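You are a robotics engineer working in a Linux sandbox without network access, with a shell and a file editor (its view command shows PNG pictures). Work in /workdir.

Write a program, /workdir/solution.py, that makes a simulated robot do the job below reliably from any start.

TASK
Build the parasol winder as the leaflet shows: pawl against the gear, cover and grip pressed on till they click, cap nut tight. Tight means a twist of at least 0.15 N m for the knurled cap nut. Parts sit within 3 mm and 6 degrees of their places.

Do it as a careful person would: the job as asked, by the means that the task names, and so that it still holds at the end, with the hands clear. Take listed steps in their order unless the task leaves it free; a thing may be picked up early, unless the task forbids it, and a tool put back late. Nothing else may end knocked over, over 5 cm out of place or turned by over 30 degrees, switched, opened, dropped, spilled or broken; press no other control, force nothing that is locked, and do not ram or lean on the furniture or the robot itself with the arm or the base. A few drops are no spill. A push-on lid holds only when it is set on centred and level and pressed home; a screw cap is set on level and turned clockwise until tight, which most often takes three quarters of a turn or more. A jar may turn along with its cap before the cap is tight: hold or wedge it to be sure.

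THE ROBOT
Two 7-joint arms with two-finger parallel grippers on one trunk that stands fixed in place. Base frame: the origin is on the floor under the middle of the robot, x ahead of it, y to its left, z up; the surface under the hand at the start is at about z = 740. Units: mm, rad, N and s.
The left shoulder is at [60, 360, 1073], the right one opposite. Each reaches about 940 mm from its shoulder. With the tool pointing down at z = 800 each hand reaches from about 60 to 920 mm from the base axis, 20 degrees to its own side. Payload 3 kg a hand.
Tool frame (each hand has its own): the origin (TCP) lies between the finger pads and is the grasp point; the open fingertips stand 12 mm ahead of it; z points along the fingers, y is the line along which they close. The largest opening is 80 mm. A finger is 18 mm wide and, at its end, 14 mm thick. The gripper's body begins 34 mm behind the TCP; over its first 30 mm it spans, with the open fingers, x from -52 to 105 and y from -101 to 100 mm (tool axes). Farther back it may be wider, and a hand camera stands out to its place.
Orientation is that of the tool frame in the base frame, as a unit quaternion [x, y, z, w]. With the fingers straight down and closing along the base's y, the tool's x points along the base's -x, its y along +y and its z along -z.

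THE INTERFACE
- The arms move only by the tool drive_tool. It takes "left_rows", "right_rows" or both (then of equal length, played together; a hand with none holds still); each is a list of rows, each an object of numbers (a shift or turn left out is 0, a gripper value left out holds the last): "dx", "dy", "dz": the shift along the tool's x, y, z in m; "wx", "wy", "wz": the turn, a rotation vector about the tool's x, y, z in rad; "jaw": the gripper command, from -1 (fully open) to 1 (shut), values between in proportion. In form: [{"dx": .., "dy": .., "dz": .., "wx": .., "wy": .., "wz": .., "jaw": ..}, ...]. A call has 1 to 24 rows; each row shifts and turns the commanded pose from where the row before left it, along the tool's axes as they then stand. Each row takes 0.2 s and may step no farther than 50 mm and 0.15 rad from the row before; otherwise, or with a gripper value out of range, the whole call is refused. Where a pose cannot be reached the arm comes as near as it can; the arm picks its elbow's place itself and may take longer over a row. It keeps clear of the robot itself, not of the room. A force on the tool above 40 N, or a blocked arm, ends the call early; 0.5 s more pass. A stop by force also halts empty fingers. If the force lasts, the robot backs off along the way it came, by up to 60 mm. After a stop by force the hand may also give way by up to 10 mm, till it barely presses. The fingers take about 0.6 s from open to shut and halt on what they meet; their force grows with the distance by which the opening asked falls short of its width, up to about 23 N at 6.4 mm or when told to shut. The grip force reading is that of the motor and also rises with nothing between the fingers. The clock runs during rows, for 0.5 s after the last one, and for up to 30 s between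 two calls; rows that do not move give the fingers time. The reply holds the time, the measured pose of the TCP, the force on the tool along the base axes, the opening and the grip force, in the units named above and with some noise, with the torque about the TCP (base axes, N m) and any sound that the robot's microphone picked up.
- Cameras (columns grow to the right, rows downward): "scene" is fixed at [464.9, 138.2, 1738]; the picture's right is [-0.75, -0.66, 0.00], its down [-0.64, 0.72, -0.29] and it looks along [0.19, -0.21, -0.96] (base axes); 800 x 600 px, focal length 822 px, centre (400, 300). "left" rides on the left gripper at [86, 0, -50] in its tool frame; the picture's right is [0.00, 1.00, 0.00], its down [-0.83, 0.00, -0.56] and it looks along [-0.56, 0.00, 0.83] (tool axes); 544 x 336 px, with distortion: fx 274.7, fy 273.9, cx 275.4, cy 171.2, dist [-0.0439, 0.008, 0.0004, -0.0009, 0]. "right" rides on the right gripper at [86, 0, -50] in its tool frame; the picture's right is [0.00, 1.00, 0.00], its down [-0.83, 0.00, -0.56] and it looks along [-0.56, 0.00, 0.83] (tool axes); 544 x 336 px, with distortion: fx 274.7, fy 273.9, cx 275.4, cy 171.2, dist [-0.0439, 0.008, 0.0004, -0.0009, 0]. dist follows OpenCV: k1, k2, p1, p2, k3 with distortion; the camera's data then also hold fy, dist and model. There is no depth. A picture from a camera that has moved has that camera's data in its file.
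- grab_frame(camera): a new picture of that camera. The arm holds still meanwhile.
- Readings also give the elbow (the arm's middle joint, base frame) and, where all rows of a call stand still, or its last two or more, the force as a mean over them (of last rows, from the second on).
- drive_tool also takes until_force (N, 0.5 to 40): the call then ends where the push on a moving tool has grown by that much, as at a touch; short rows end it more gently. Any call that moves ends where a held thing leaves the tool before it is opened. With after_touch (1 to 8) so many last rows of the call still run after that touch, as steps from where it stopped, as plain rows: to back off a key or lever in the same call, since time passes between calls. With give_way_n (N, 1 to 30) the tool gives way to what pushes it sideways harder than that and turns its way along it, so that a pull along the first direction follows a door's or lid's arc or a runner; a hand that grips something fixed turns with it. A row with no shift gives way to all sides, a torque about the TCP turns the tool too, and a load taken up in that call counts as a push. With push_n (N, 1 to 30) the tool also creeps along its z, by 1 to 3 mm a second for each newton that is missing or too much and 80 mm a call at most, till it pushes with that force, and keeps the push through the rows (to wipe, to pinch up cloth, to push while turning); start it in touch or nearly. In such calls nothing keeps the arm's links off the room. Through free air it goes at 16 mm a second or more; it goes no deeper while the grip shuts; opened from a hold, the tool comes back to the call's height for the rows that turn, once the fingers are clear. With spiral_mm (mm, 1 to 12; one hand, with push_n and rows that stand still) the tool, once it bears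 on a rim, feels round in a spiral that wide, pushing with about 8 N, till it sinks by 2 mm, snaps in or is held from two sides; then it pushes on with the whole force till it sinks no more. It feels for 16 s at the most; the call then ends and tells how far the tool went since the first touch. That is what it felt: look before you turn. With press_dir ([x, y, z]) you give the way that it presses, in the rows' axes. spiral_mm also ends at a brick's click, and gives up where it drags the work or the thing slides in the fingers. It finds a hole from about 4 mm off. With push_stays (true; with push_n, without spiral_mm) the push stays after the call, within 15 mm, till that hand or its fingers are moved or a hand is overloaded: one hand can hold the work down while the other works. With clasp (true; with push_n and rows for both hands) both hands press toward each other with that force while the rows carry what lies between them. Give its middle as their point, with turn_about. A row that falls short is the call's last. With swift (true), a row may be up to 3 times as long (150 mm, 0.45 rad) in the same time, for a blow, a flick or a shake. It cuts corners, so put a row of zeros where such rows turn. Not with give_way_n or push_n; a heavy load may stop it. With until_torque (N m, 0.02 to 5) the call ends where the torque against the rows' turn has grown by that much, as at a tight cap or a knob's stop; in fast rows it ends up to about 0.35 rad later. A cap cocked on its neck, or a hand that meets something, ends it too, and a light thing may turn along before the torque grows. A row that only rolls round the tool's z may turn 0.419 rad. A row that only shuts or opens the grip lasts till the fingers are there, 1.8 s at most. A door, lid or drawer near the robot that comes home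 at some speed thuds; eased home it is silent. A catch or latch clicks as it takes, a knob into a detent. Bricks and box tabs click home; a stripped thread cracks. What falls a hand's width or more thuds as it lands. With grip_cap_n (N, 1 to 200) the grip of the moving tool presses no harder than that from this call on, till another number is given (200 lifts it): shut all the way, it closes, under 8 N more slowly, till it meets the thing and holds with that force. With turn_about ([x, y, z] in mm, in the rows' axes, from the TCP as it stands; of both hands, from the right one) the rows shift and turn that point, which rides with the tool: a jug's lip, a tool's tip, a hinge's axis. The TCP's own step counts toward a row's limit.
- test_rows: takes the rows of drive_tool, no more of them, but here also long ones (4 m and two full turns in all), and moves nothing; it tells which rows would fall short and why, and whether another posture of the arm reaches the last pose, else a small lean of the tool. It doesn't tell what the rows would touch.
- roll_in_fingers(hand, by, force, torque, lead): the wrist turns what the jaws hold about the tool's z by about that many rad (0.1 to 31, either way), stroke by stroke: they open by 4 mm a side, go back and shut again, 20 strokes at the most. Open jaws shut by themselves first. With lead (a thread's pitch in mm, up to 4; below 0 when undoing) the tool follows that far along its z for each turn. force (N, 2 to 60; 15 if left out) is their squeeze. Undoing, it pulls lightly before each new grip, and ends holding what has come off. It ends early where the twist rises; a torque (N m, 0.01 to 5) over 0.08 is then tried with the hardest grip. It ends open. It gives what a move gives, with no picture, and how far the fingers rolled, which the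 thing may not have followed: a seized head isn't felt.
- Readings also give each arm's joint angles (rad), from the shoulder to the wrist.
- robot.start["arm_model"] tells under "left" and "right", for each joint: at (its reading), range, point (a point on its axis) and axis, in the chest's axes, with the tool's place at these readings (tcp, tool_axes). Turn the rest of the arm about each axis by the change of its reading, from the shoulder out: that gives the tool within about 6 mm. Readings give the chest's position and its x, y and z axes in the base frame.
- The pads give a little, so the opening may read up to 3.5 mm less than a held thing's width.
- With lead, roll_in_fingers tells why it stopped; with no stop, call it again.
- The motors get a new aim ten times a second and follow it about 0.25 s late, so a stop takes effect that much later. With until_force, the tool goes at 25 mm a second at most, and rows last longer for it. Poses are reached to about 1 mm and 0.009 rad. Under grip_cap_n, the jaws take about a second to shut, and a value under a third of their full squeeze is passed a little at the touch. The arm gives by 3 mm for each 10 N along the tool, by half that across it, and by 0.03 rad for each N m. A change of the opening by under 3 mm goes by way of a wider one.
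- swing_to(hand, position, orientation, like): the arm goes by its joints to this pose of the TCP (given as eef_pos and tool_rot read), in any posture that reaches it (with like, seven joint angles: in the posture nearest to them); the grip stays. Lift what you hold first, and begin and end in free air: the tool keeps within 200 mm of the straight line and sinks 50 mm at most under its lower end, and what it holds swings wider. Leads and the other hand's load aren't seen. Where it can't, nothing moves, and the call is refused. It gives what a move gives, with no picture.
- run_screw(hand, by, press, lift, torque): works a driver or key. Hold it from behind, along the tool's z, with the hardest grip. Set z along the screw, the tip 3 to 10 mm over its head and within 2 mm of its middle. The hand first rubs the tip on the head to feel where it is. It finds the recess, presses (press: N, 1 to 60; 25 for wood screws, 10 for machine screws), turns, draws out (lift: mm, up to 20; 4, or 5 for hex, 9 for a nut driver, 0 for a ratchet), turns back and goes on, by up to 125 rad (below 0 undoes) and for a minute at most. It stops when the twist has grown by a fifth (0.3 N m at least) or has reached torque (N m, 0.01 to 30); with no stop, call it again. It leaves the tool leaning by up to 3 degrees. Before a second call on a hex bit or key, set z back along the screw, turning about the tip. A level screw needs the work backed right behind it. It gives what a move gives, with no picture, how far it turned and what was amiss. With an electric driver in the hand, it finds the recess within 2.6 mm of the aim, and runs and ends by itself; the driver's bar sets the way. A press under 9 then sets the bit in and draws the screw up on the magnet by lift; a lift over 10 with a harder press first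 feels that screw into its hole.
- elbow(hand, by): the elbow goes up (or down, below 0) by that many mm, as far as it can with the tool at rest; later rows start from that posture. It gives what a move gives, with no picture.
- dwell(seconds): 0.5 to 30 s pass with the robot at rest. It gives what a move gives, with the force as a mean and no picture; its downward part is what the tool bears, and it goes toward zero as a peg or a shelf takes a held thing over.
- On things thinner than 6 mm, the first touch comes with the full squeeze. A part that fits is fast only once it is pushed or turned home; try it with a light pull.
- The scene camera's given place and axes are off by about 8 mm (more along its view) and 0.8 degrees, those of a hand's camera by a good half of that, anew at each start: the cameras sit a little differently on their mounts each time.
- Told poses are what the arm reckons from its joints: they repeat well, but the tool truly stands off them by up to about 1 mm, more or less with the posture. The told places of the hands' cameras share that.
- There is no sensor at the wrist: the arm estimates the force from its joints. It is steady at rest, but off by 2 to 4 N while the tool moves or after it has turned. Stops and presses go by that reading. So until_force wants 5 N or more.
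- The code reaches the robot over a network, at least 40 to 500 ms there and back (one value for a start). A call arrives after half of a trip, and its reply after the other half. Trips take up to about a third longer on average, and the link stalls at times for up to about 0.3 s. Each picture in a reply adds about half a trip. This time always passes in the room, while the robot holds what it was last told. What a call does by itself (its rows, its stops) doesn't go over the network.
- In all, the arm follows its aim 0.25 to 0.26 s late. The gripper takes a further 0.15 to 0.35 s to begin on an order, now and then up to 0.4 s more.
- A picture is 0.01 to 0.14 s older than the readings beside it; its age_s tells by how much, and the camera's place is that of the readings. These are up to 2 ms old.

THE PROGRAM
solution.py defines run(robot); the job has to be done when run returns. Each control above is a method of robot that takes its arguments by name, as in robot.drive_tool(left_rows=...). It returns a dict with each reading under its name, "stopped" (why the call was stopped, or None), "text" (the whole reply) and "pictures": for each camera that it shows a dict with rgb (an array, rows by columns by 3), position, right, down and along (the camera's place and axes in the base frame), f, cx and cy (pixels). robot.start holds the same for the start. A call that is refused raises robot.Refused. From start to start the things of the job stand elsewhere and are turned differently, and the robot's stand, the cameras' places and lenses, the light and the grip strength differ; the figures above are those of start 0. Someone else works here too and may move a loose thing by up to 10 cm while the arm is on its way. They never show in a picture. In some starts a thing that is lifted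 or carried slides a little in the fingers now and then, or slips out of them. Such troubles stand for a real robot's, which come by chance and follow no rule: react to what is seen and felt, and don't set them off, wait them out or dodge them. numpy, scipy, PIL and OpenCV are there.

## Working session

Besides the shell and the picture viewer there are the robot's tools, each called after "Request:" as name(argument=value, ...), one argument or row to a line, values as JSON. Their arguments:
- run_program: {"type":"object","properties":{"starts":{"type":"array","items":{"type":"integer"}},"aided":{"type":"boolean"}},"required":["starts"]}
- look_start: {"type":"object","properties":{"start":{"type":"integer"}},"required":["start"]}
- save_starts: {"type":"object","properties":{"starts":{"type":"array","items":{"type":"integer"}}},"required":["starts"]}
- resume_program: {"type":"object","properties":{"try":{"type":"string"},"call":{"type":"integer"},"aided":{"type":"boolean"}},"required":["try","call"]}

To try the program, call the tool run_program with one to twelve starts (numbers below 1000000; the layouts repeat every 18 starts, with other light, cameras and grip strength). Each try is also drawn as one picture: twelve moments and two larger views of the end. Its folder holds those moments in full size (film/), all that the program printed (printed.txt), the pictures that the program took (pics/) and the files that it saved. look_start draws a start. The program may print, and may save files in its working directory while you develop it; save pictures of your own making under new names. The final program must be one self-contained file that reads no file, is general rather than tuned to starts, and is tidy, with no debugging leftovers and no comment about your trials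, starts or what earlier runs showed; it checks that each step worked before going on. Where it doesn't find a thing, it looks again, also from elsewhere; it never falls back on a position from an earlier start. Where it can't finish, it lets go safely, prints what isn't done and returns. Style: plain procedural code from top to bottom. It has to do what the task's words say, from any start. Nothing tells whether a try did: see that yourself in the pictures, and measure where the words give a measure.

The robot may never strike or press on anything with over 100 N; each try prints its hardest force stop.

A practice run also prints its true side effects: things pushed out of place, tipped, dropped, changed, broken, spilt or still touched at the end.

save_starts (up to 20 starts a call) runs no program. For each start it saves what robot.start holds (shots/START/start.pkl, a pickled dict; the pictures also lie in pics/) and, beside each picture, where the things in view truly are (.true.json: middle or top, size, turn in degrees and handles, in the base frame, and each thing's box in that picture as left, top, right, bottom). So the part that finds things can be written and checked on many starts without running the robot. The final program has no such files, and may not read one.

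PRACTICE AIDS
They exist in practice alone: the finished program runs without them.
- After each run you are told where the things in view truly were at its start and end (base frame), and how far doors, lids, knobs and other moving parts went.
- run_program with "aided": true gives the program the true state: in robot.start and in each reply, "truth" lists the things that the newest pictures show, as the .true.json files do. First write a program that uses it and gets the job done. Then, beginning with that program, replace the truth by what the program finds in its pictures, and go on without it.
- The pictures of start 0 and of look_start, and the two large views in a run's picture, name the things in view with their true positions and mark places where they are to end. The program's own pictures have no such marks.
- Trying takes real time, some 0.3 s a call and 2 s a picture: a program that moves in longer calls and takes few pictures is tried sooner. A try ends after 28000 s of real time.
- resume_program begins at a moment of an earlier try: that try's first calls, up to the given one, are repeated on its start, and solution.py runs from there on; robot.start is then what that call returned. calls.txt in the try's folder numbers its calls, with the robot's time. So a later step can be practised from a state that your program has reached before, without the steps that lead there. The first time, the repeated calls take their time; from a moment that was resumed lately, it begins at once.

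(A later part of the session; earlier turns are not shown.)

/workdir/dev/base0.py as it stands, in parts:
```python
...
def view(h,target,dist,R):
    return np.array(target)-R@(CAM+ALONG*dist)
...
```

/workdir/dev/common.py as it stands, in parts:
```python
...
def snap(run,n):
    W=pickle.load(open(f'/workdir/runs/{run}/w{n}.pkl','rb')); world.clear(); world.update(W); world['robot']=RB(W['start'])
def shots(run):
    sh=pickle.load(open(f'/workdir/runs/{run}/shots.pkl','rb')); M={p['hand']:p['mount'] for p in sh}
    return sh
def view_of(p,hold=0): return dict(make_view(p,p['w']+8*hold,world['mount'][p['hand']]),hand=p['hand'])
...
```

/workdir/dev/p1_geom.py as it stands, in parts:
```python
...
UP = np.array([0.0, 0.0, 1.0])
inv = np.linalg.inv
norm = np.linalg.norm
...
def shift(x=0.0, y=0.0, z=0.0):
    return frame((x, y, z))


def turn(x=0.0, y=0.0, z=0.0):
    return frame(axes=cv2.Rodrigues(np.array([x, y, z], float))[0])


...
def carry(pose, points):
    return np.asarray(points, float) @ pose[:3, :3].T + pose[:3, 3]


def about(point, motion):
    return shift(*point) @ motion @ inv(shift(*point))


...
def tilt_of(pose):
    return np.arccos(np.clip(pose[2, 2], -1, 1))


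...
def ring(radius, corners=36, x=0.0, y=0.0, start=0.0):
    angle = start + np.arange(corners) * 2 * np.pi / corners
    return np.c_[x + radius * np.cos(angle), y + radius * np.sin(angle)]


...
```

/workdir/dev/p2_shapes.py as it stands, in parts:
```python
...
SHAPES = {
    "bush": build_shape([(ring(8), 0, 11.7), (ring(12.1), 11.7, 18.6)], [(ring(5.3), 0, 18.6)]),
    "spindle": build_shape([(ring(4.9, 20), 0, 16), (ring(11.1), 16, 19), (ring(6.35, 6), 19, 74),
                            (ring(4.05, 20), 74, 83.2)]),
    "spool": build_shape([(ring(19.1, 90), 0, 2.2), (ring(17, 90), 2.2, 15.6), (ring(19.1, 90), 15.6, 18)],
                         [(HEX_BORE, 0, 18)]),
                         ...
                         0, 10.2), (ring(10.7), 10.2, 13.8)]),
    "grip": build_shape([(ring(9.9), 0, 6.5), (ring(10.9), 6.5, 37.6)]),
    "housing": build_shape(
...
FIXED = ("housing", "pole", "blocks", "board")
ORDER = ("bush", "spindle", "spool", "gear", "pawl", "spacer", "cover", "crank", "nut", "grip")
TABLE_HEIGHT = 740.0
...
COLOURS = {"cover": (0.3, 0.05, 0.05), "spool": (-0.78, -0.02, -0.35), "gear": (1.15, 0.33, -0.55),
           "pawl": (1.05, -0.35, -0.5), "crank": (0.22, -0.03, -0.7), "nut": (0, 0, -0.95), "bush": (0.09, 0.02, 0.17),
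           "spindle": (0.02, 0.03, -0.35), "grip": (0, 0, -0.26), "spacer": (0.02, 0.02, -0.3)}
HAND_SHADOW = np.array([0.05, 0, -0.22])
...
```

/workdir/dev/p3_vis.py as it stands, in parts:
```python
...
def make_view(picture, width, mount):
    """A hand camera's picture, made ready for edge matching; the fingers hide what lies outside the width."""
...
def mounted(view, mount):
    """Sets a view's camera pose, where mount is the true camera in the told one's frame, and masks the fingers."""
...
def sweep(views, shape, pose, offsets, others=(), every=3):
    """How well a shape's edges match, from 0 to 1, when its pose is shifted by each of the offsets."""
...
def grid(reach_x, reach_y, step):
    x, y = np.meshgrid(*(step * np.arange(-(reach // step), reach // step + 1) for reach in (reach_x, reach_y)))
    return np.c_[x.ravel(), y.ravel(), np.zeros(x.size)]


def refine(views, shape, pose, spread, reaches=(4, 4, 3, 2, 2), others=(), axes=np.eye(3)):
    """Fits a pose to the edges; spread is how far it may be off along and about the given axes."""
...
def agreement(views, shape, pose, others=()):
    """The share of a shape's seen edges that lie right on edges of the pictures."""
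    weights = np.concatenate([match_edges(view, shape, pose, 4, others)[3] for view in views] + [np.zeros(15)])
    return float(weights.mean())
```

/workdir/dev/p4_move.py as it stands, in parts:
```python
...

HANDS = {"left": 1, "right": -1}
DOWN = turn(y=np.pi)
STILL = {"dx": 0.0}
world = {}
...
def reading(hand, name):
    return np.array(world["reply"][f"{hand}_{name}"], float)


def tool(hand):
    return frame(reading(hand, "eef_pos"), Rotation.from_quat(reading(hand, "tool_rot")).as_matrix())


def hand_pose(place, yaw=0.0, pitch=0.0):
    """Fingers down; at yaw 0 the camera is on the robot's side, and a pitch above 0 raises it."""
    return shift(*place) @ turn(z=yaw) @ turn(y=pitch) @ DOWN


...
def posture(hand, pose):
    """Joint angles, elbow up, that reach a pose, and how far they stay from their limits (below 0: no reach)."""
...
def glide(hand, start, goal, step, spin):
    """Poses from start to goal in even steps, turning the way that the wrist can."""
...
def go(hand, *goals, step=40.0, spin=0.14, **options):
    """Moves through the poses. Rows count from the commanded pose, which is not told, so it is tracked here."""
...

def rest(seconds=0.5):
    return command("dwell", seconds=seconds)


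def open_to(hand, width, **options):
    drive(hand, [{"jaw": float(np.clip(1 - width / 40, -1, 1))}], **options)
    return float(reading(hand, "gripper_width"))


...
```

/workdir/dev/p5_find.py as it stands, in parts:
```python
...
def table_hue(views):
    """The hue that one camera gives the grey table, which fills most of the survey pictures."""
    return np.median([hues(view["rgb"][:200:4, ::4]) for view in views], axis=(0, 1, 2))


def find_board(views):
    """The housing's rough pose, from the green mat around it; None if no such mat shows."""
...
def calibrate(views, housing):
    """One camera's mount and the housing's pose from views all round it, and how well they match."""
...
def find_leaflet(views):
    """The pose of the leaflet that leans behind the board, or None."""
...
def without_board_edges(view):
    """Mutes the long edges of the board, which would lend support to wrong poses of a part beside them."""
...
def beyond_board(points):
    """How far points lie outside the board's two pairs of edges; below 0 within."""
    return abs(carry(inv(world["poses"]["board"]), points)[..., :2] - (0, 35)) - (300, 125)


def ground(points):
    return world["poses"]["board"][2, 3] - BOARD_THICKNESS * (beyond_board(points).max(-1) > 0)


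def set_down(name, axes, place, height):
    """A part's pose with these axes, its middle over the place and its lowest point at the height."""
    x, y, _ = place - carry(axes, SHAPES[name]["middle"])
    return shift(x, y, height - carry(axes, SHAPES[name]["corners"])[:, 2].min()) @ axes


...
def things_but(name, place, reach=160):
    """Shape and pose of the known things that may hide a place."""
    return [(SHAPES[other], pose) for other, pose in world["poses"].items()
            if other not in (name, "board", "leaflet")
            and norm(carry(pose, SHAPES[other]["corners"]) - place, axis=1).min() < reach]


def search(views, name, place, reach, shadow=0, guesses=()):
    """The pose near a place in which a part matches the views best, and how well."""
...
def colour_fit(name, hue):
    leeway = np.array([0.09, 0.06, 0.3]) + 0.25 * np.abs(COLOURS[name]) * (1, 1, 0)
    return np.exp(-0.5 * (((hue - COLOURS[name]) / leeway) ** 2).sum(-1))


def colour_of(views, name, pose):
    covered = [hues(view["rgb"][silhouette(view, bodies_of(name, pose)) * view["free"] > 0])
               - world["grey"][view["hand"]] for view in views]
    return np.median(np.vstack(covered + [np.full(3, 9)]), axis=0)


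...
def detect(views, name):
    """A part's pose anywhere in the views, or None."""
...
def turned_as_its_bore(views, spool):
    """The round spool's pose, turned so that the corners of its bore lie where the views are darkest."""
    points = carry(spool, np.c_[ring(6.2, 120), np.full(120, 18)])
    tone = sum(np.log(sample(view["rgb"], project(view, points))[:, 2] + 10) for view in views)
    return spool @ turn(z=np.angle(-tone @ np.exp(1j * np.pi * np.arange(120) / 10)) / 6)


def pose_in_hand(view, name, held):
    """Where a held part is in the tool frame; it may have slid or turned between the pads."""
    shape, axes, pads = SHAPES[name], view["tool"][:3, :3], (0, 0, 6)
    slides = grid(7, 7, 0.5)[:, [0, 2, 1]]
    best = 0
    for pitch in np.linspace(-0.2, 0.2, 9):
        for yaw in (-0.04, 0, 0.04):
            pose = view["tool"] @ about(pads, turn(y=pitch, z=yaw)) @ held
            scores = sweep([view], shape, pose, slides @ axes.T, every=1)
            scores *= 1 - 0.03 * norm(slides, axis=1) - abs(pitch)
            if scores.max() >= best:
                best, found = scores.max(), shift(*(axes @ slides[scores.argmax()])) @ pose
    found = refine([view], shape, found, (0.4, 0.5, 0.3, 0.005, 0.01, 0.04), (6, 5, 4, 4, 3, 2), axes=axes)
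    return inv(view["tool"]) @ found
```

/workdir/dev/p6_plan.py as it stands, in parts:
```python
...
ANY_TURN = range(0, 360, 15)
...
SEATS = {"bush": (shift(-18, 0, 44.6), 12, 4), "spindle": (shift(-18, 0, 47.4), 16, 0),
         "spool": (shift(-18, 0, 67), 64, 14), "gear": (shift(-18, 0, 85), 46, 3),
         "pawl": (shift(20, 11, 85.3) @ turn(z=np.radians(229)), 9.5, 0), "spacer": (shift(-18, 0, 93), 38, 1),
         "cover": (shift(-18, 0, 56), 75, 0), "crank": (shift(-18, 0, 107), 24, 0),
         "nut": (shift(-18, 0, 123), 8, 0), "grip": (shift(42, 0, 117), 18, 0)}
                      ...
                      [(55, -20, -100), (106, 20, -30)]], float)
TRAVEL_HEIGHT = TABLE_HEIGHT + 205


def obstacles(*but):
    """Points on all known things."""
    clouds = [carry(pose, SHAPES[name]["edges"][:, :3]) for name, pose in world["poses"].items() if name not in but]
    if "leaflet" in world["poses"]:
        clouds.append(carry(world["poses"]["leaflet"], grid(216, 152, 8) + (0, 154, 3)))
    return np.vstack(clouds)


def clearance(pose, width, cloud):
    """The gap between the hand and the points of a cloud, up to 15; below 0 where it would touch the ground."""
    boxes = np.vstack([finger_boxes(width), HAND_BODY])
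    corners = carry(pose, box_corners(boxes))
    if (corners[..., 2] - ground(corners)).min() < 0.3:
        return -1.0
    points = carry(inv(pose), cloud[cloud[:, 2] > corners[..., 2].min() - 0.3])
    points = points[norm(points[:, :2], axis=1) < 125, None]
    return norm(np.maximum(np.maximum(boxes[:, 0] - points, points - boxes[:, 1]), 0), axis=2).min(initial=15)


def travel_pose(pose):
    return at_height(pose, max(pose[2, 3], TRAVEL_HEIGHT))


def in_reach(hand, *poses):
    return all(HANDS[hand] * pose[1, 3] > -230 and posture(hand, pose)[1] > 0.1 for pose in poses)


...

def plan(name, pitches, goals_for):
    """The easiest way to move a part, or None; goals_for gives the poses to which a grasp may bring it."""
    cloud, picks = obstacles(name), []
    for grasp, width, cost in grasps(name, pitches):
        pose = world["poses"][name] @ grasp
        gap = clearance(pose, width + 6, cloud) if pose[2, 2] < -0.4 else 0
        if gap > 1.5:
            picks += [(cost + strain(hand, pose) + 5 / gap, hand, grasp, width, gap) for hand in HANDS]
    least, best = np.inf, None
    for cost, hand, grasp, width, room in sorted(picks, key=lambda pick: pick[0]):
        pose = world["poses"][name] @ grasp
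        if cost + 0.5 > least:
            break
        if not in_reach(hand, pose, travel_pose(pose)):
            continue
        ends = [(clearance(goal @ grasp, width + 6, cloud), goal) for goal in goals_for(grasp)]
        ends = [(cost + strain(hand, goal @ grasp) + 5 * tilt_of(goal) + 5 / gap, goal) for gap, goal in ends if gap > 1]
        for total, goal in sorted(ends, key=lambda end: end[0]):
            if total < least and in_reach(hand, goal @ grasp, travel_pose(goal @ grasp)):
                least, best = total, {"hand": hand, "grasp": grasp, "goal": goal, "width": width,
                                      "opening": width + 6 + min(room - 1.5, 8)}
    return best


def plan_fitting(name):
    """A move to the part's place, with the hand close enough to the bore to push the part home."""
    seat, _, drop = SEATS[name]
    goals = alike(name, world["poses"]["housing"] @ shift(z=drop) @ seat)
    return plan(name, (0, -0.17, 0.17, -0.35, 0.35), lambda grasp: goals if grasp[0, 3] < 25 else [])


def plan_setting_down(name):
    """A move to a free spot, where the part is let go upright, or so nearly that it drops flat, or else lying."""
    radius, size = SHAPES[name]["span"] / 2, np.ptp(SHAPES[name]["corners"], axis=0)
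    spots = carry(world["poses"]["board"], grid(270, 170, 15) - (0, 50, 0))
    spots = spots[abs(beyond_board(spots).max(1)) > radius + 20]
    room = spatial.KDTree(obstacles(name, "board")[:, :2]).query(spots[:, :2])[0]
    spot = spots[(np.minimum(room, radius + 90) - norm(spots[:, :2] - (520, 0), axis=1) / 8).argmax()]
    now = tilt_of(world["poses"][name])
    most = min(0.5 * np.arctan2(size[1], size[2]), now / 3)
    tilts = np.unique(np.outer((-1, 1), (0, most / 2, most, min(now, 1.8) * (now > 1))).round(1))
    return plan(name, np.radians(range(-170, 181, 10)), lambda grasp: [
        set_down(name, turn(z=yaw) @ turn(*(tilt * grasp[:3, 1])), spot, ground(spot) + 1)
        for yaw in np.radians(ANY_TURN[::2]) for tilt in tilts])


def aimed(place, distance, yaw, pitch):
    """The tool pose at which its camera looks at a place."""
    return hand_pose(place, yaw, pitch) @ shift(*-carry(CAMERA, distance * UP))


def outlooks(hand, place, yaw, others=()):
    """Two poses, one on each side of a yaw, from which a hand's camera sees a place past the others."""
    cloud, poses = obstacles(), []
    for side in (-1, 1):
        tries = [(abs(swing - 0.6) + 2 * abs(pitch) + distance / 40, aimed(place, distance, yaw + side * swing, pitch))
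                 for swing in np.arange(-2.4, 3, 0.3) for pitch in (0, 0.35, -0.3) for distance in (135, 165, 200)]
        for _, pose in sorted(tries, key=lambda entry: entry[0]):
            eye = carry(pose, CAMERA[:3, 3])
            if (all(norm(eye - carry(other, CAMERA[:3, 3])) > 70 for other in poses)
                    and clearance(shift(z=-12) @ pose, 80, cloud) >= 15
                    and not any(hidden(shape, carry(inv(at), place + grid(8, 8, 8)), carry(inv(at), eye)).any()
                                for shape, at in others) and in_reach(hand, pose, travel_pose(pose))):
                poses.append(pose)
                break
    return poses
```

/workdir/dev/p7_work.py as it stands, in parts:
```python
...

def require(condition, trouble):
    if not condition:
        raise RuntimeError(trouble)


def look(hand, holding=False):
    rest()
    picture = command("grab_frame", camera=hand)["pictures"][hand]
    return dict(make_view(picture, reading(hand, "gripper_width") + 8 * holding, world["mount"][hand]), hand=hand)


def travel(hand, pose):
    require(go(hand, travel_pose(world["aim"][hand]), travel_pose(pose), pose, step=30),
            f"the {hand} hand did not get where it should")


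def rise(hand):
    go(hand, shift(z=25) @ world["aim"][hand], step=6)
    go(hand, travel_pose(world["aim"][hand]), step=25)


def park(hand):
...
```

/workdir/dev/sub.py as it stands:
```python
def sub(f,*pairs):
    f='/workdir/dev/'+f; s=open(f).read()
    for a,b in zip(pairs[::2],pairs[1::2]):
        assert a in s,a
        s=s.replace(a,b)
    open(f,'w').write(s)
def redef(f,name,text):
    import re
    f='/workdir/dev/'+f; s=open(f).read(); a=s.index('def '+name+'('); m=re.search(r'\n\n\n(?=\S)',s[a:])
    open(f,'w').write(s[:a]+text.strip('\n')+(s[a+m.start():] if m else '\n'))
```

View /tmp/m.png

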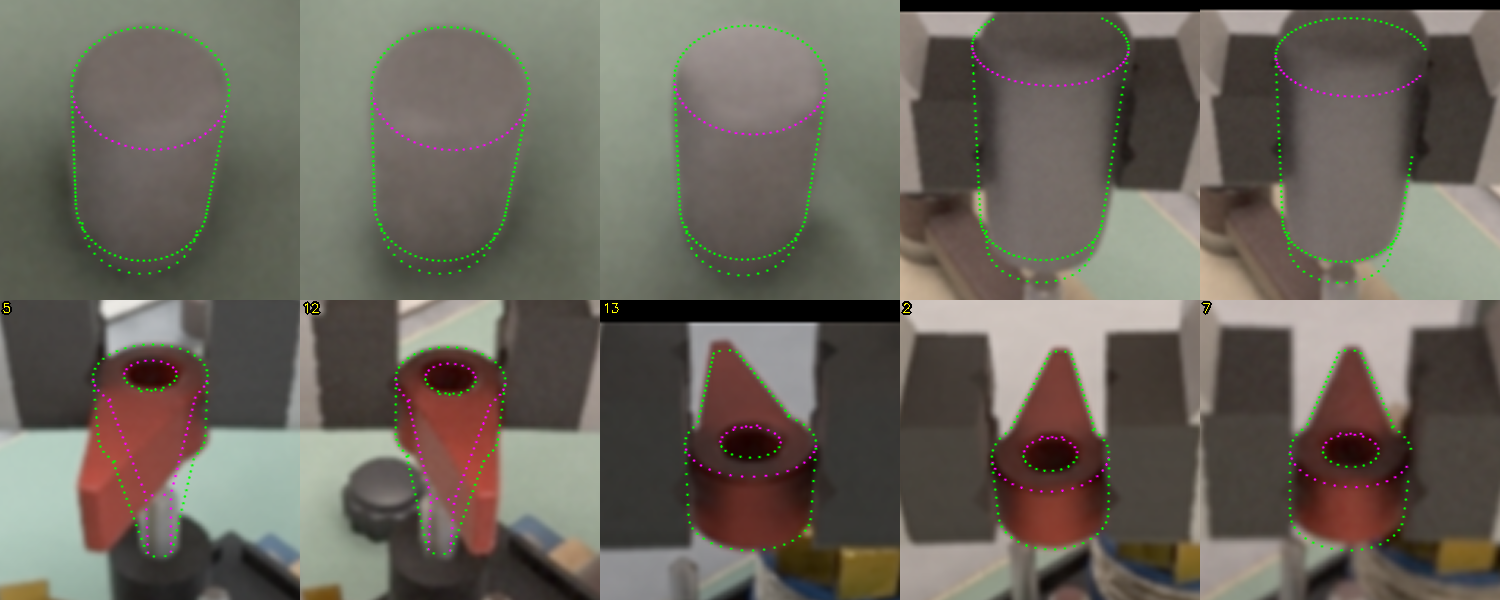

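```bash
cd /workdir/dev; mkdir -p old && cp p*.py old/; python3 - <<'E'
exec(open('sub.py').read())
sub('p2_shapes.py','[(ring(9.9), 0, 6.5), (ring(10.9), 6.5, 37.6)]','[(ring(6.5), 0, 2.7), (ring(10.9), 2.7, 37.6)]')
redef('p5_find.py','pose_in_hand','''
def pose_in_hand(view, name, held):
    """Where a held part is in the tool frame; it may have slid or turned between the pads."""
    shape, axes, pads = SHAPES[name], view["tool"][:3, :3], (0, 0, 6)
    slides = grid(7, 7, 0.5)[:, [0, 2, 1]]
    best = 0
    for pitch in np.linspace(-0.2, 0.2, 9):
        for yaw in np.linspace(-0.48, 0.48, 25) if name in ("pawl", "crank") else (-0.04, 0, 0.04):
            pose = view["tool"] @ about(pads, turn(y=pitch)) @ held @ turn(z=yaw)
            scores = sweep([view], shape, pose, slides @ axes.T, every=1)
            scores *= 1 - 0.03 * norm(slides, axis=1) - abs(pitch)
            if scores.max() >= best:
                best, found = scores.max(), shift(*(axes @ slides[scores.argmax()])) @ pose
    found = refine([view], shape, found, (0.4, 0.5, 0.3, 0.005, 0.01, 0.04), (6, 5, 4, 4, 3, 2), axes=axes)
    return inv(view["tool"]) @ found
''')
redef('p4_move.py','command','''
def require(condition, trouble):
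    if not condition:
        raise RuntimeError(trouble)


def command(name, **arguments):
    """Calls the robot, keeps its newest readings, and notes the sounds of clips that take or give."""
    try:
        reply = getattr(world["robot"], name)(**arguments)
    except world["robot"].Refused as refusal:
        raise RuntimeError(f"{name} was refused ({refusal})") from refusal
    if "left_eef_pos" in reply:
        world["reply"] = reply
    sounds = " ".join(line for line in reply["text"].splitlines() if line.startswith("heard"))
    if "snap" in sounds:
        world["clicked"].add(world["in work"])
    if "pop" in sounds:
        world["clicked"].discard("cover")
    return reply
''')
sub('p4_move.py','def rest(seconds','''def swing(hand, goal):
    """Moves the empty hand by its joints, in stages; unlike rows, this keeps the elbow up and off the walls."""
    for pose in glide(hand, world["aim"][hand], goal, 220, 1.6):
        joints, margin = posture(hand, pose)
        try:
            require(margin > 0, "no posture")
            reply = command("swing_to", hand=hand, position=pose[:3, 3].tolist(), like=joints.tolist(),
                            orientation=Rotation.from_matrix(pose[:3, :3]).as_quat().tolist())
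        except RuntimeError:
            if not go(hand, pose, step=30):
                return False
            continue
        arrived = not reply["stopped"] and norm(tool(hand)[:3, 3] - pose[:3, 3]) < 4
        world["aim"][hand] = pose if arrived else tool(hand)
        if reply["stopped"]:
            return False
    return True


def rest(seconds''')
sub('p6_plan.py','''TRAVEL_HEIGHT = TABLE_HEIGHT + 205
''','''TRAVEL_HEIGHT = TABLE_HEIGHT + 205
PARKED = {hand: hand_pose((390, side * 370, TABLE_HEIGHT + 260)) for hand, side in HANDS.items()}
''','''    """The gap between the hand and the points of a cloud, up to 15; below 0 where it would touch the ground."""''',
'''    """The gap between the hand and the points of a cloud, up to 15; below 0 at the ground or near the walls."""''',
'''    if (corners[..., 2] - ground(corners)).min() < 0.3:
''','''    x, y, _ = carry(inv(world["poses"]["board"]), corners).T
    if (corners[..., 2] - ground(corners)).min() < 0.3 or abs(x).max() > 555 or y.max() > 365:
''','''    return all(HANDS[hand] * pose[1, 3] > -230 and posture(hand, pose)[1] > 0.1 for pose in poses)''',
'''    """Whether the arm reaches the poses, keeping clear of the other one where that is parked."""
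    return all(HANDS[hand] * pose[1, 3] > -260 and norm(pose[:2, 3] - PARKED[OTHER[hand]][:2, 3]) > 235
               and posture(hand, pose)[1] > 0.1 for pose in poses)''',
'def plan(name, pitches, goals_for):','def plan(name, hands, pitches, goals_for):','gap) for hand in HANDS]','gap) for hand in hands]',
'''def plan_fitting(name):''','''def plan_fitting(name, hands, pitches=(0, -0.17, 0.17, -0.35, 0.35)):''',
'''    return plan(name, (0, -0.17, 0.17, -0.35, 0.35), lambda grasp: goals if grasp[0, 3] < 25 else [])''',
'''    move = plan(name, hands, pitches, lambda grasp: goals if grasp[0, 3] < 25 else [])
    return move and dict(move, fitting=True)


def free_spot(name):
    """A flat place within easy reach of both hands that has room round it."""
    radius = SHAPES[name]["span"] / 2
    spots = carry(world["poses"]["board"], grid(270, 170, 15) - (0, 50, 0))
    spots = spots[abs(beyond_board(spots).max(1)) > radius + 20]
    room = spatial.KDTree(obstacles(name, "board")[:, :2]).query(spots[:, :2])[0]
    return spots[(np.minimum(room, radius + 90) - norm(spots[:, :2] - (520, 0), axis=1) / 8).argmax()]''')
redef('p6_plan.py','plan_setting_down','''
def plan_setting_down(name, hands):
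    """A move to a free spot, where the part is let go upright, or so nearly that it drops flat, or else lying."""
    spot, size, now = free_spot(name), np.ptp(SHAPES[name]["corners"], axis=0), tilt_of(world["poses"][name])
    most = min(0.5 * np.arctan2(size[1], size[2]), now / 3)
    tilts = np.unique(np.outer((-1, 1), (0, most / 2, most, min(now, 1.7) * (now > 1))).round(1))
    move = plan(name, hands, np.radians(range(-170, 181, 10)), lambda grasp: [
        set_down(name, turn(z=yaw) @ turn(*(tilt * grasp[:3, 1])), spot, ground(spot) + 1)
        for yaw in np.radians(ANY_TURN[::2]) for tilt in tilts if name != "spindle" or abs(tilt) > 1])
    return move and dict(move, fitting=False)


def plan_move(name, hands=HANDS):
    """A move to the part's place if there is one, else to a free spot; a toppled spindle is fitted aslant."""
    return (plan_fitting(name, hands)
            or name == "spindle" and plan_fitting(name, hands, np.radians(range(-70, 71, 10)))
            or plan_setting_down(name, hands))


def in_the_way(name):
    """The nearest loose part that keeps the hands from this one, or None."""
    poses, middle = world["poses"], carry(world["poses"][name], SHAPES[name]["middle"])
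    gaps = {other: norm(carry(pose, SHAPES[other]["edges"][:, :3]) - middle, axis=1).min()
            for other, pose in poses.items() if other in ORDER and other not in world["fitted"] + [name, "spindle"]}
    near = [other for other in sorted(gaps, key=gaps.get) if gaps[other] < 120]
    for other in near:
        pose = poses.pop(other)
        move = plan_move(name)
        poses[other] = pose
        if move:
            return other
    return near[0] if near else None
''')
sub('p4_move.py','HANDS = {"left": 1, "right": -1}\n','HANDS = {"left": 1, "right": -1}\nOTHER = {"left": "right", "right": "left"}\n')
sub('p6_plan.py','def outlooks(hand, place, yaw, others=()):','def outlooks(hand, place, yaw, others=(), spread=0.6):','abs(swing - 0.6)','abs(aside - spread)','side * swing, pitch','side * aside, pitch','for swing in np.arange(-2.4','for aside in np.arange(-2.4')
E
cat > p7_look.py <<'E'


# ---------------------------------------------------------------- looking round

def look(hand, holding=False):
    rest()
    picture = command("grab_frame", camera=hand)["pictures"][hand]
    return dict(make_view(picture, reading(hand, "gripper_width") + 8 * holding, world["mount"][hand]), hand=hand)


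def travel(hand, pose):
    """Goes up, across and down to a pose; a held part is carried slowly."""
    above, over = travel_pose(world["aim"][hand]), travel_pose(pose)
    if world["held"]:
        arrived = go(hand, above, over, pose, step=30)
        check_hold()
    else:
        arrived = ((above[2, 3] < world["aim"][hand][2, 3] + 16 or go(hand, above, step=30)) and swing(hand, over)
                   and (over[2, 3] < pose[2, 3] + 0.1 or go(hand, pose, step=30)))
    require(arrived, f"the {hand} hand did not get where it should")


def rise(hand):
    if tool(hand)[2, 3] < TRAVEL_HEIGHT - 5:
        go(hand, shift(z=25) @ world["aim"][hand], step=6)
        go(hand, travel_pose(world["aim"][hand]), step=25)


def park(hand):
    if norm(tool(hand)[:3, 3] - PARKED[hand][:3, 3]) > 20:
        travel(hand, PARKED[hand])


def take_turn(hand):
    """Parks the other hand, and puts the winder where this hand's camera and joints reckon it to be."""
    park(OTHER[hand])
    if hand in world["housing"]:
        change = world["housing"][hand] @ inv(world["poses"]["housing"])
        for name in FIXED + tuple(world["fitted"]):
            world["poses"][name] = change @ world["poses"][name]


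def views_from(hand, poses):
    take_turn(hand)
    if reading(hand, "gripper_width") < 75:
        rise(hand)
        open_to(hand, 80)
    views = []
    for pose in poses:
        if in_reach(hand, pose):
            travel(hand, pose)
            views.append(look(hand))
    return views


def survey():
    """Views of the whole table, by each hand of its own side, and from another direction each time."""
    yaw = (0, 0.9, -0.6, 1.8)[world["surveys"] % 4]
    world["surveys"] += 1
    spots = [(400, 290), (520, 290), (640, 290), (750, 290), (750, 90), (640, 90), (500, 90), (360, 90)]
    return [view for hand, side in HANDS.items() for view in views_from(hand, [
        hand_pose((x, side * y, TABLE_HEIGHT + 190), -side * yaw, 0.1 * (x < 700)) for x, y in spots])]


def find_winder():
    """Finds the board, the housing and the leaflet, calibrates both hand cameras, and gives the survey's views."""
    views = []
    for _ in range(3):
        views += survey()
        world["grey"] = {hand: table_hue([view for view in views if view["hand"] == hand]) for hand in HANDS}
        housing = find_board(views)
        if housing is not None:
            break
    require(housing is not None, "the board was not found")
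    for hand, side in HANDS.items():
        for aside in (0, 0.25, -0.25):
            around = views_from(hand, [
                aimed(carry(housing, 50 * UP), distance, -side * (yaw + aside), pitch) for yaw, pitch, distance in
                [(-0.6, 0, 150), (0.3, -0.25, 180), (1.3, 0, 150), (2.0, 0.45, 160), (2.9, 0, 150)]])
            world["mount"][hand], seen, quality = calibrate(around, housing)
            if quality > 0.28:
                break
        require(quality > 0.22, "the housing was not recognised")
        world["poses"].update(dict.fromkeys(FIXED, seen))
        housing = world["housing"][hand] = seen
    views = [mounted(view, world["mount"][view["hand"]]) for view in views]
    leaflet = find_leaflet(views)
    if leaflet is not None:
        world["poses"]["leaflet"] = leaflet
    return views


def find_parts(views):
    views = [without_board_edges(view) for view in views]
    for name in COLOURS:
        if name not in world["poses"]:
            pose = detect(views, name)
            if pose is not None:
                world["poses"][name] = pose


def locate(hand, name, yaw):
    """Measures a loose part from close by, and from further round if it is unclear or does not stand upright."""
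    known, views = world["poses"][name], []
    place = carry(known, SHAPES[name]["middle"])
    for spread in (0.6, 1.6):
        around = views_from(hand, outlooks(hand, place, yaw, things_but(name, place, 80), spread))
        views += [without_board_edges(view) for view in around]
        score, pose = search(views, name, place, 9, HAND_SHADOW, [known])
        if score > 0.38 and tilt_of(pose) < 0.05:
            break
    del world["poses"][name]
    require(score > 0.26, f"the {name} is not where it was seen")
    world["poses"][name] = turned_as_its_bore(views, pose) if name == "spool" else pose


def inspect(hand, name, yaw=0.0):
    """Looks for a part at or above its place, turned by about that yaw; gives how much too high it sits, or None."""
    take_turn(hand)
    seat = world["poses"]["housing"] @ SEATS[name][0] @ turn(z=yaw)
    place = carry(seat, SHAPES[name]["middle"])
    world["poses"][name] = shift(z=SEATS[name][1] / 2) @ seat
    views = views_from(hand, outlooks(hand, place + 15 * UP * (place[2] < seat[2, 3] + 10), 0))
    score, pose = pose_on_winder(views, name, seat)
    if score < 0.33:
        del world["poses"][name]
        return None
    world["poses"][name] = pose
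    if "spindle" in world["fitted"] and name not in ("nut", "grip"):
        world["poses"]["spindle"] = refine(views, SHAPES["spindle"], world["poses"]["spindle"],
                                           (0.5, 0.5, 0.2, 0.01, 0.01, 0.05), others=things_but("spindle", place))
    return pose[2, 3] - seat[2, 3]
E
cat >> p5_find.py <<'E'


def pose_on_winder(views, name, seat):
    """A part's pose at or above its seat, and how well it matches the views."""
    shape, others = SHAPES[name], things_but(name, seat[:3, 3])
    heights = np.arange(-3.0, SEATS[name][1] + 4)[:, None] * UP
    poses = [seat @ turn(z=yaw) for yaw in (np.linspace(-0.3, 0.3, 13) if name in ("pawl", "crank", "nut") else [0])]
    scores = np.array([sweep(views, shape, pose, heights, others, 1) for pose in poses])
    pose = shift(*heights[scores.max(0).argmax()]) @ poses[scores.max(1).argmax()]
    pose = refine(views, shape, pose, (1, 1, 1, 0.02, 0.02, 0.1), (6, 6, 5, 4, 3, 2), others)
    return agreement(views, shape, pose, others), pose
E
rm p7_work.py
export OMP_NUM_THREADS=1 OPENBLAS_NUM_THREADS=1; cat > t7.py <<'E'
exec(open('common.py').read())
for s in sys.argv[1:]:
    run='009_start'+s; snap(run,83); sh=shots(run); o=[]
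    for k,n in enumerate(ORDER):
        ps=[p for p in sh if p['part']==n and 'check_fitted' in p['tag']]
        if not ps: continue
        V=[view_of(p) for p in ps]; world['poses']=dict(ps[0]['poses']); seat=world['poses'][n]
        sc,P=pose_on_winder(V,n,seat); world['poses'][n]=P
        t=f'{n[:4]} {sc:.2f} c{colour_fit(n,colour_of(V,n,P)-HAND_SHADOW):.2f}'
        if k<9:
            m=ORDER[k+1]; seat=world['poses']['housing']@SEATS[m][0]; sc,P=pose_on_winder(V,m,seat); t+=f' (no {m[:4]} {sc:.2f} {P[2,3]-seat[2,3]:.0f} c{colour_fit(m,colour_of(V,m,P)-HAND_SHADOW):.2f})'
        o.append(t)
    print(s,' '.join(o))
E
python3 t7.py 7 11 12 2 5 13
```

```text
7 bush 0.64 c0.99 (no spin 0.10 -1 c0.15) spin 0.44 c0.88 (no spoo 0.13 -2 c0.01) spoo 0.52 c0.85 (no gear 0.11 -4 c0.00) gear 0.44 c0.98 (no pawl 0.21 -4 c0.00) pawl 0.58 c0.84 (no spac 0.09 -3 c0.00) spac 0.57 c0.92 (no cove 0.12 -4 c0.02) cove 0.54 c0.89 (no cran 0.12 1 c0.00) cran 0.56 c0.90 (no nut 0.12 -4 c0.01) nut 0.47 c0.98 (no grip 0.06 2 c0.02) grip 0.56 c0.89
11 bush 0.70 c0.82 (no spin 0.08 -2 c0.04) spin 0.44 c0.98 (no spoo 0.14 -1 c0.01) spoo 0.47 c0.86 (no gear 0.14 -3 c0.00) gear 0.41 c0.89 (no pawl 0.20 -4 c0.00) pawl 0.58 c0.82 (no spac 0.08 -3 c0.00) spac 0.60 c0.91 (no cove 0.14 -3 c0.04) cove 0.55 c0.72 (no cran 0.10 26 c0.00) cran 0.56 c0.81 (no nut 0.12 -3 c0.01)
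12 bush 0.71 c0.89 (no spin 0.12 -1 c0.11) spin 0.49 c0.97 (no spoo 0.13 -2 c0.01) spoo 0.54 c0.95 (no gear 0.15 -4 c0.00) gear 0.48 c0.99 (no pawl 0.22 -4 c0.00) pawl 0.58 c0.88 (no spac 0.10 -3 c0.00) spac 0.63 c0.89 (no cove 0.13 -4 c0.05) cove 0.57 c0.77 (no cran 0.12 1 c0.00) cran 0.58 c0.81 (no nut 0.13 -3 c0.01)
2 bush 0.68 c0.92 (no spin 0.14 -1 c0.05) spin 0.49 c0.90 (no spoo 0.13 4 c0.02) spoo 0.50 c0.91 (no gear 0.15 -4 c0.00) gear 0.49 c1.00 (no pawl 0.22 -4 c0.00) pawl 0.66 c0.75 (no spac 0.12 -4 c0.00)
5 bush 0.69 c0.91 (no spin 0.10 -2 c0.09) spin 0.52 c0.97 (no spoo 0.12 3 c0.01) spoo 0.50 c0.90 (no gear 0.13 -4 c0.00) gear 0.46 c0.95 (no pawl 0.19 -4 c0.00) pawl 0.29 c0.59 (no spac 0.10 -4 c0.00)
13 bush 0.61 c0.66 (no spin 0.09 -1 c0.21) spin 0.45 c0.81 (no spoo 0.11 6 c0.02) spoo 0.45 c0.96 (no gear 0.12 -2 c0.00) gear 0.51 c0.99 (no pawl 0.18 -4 c0.00) pawl 0.60 c0.88 (no spac 0.10 -3 c0.00)
```

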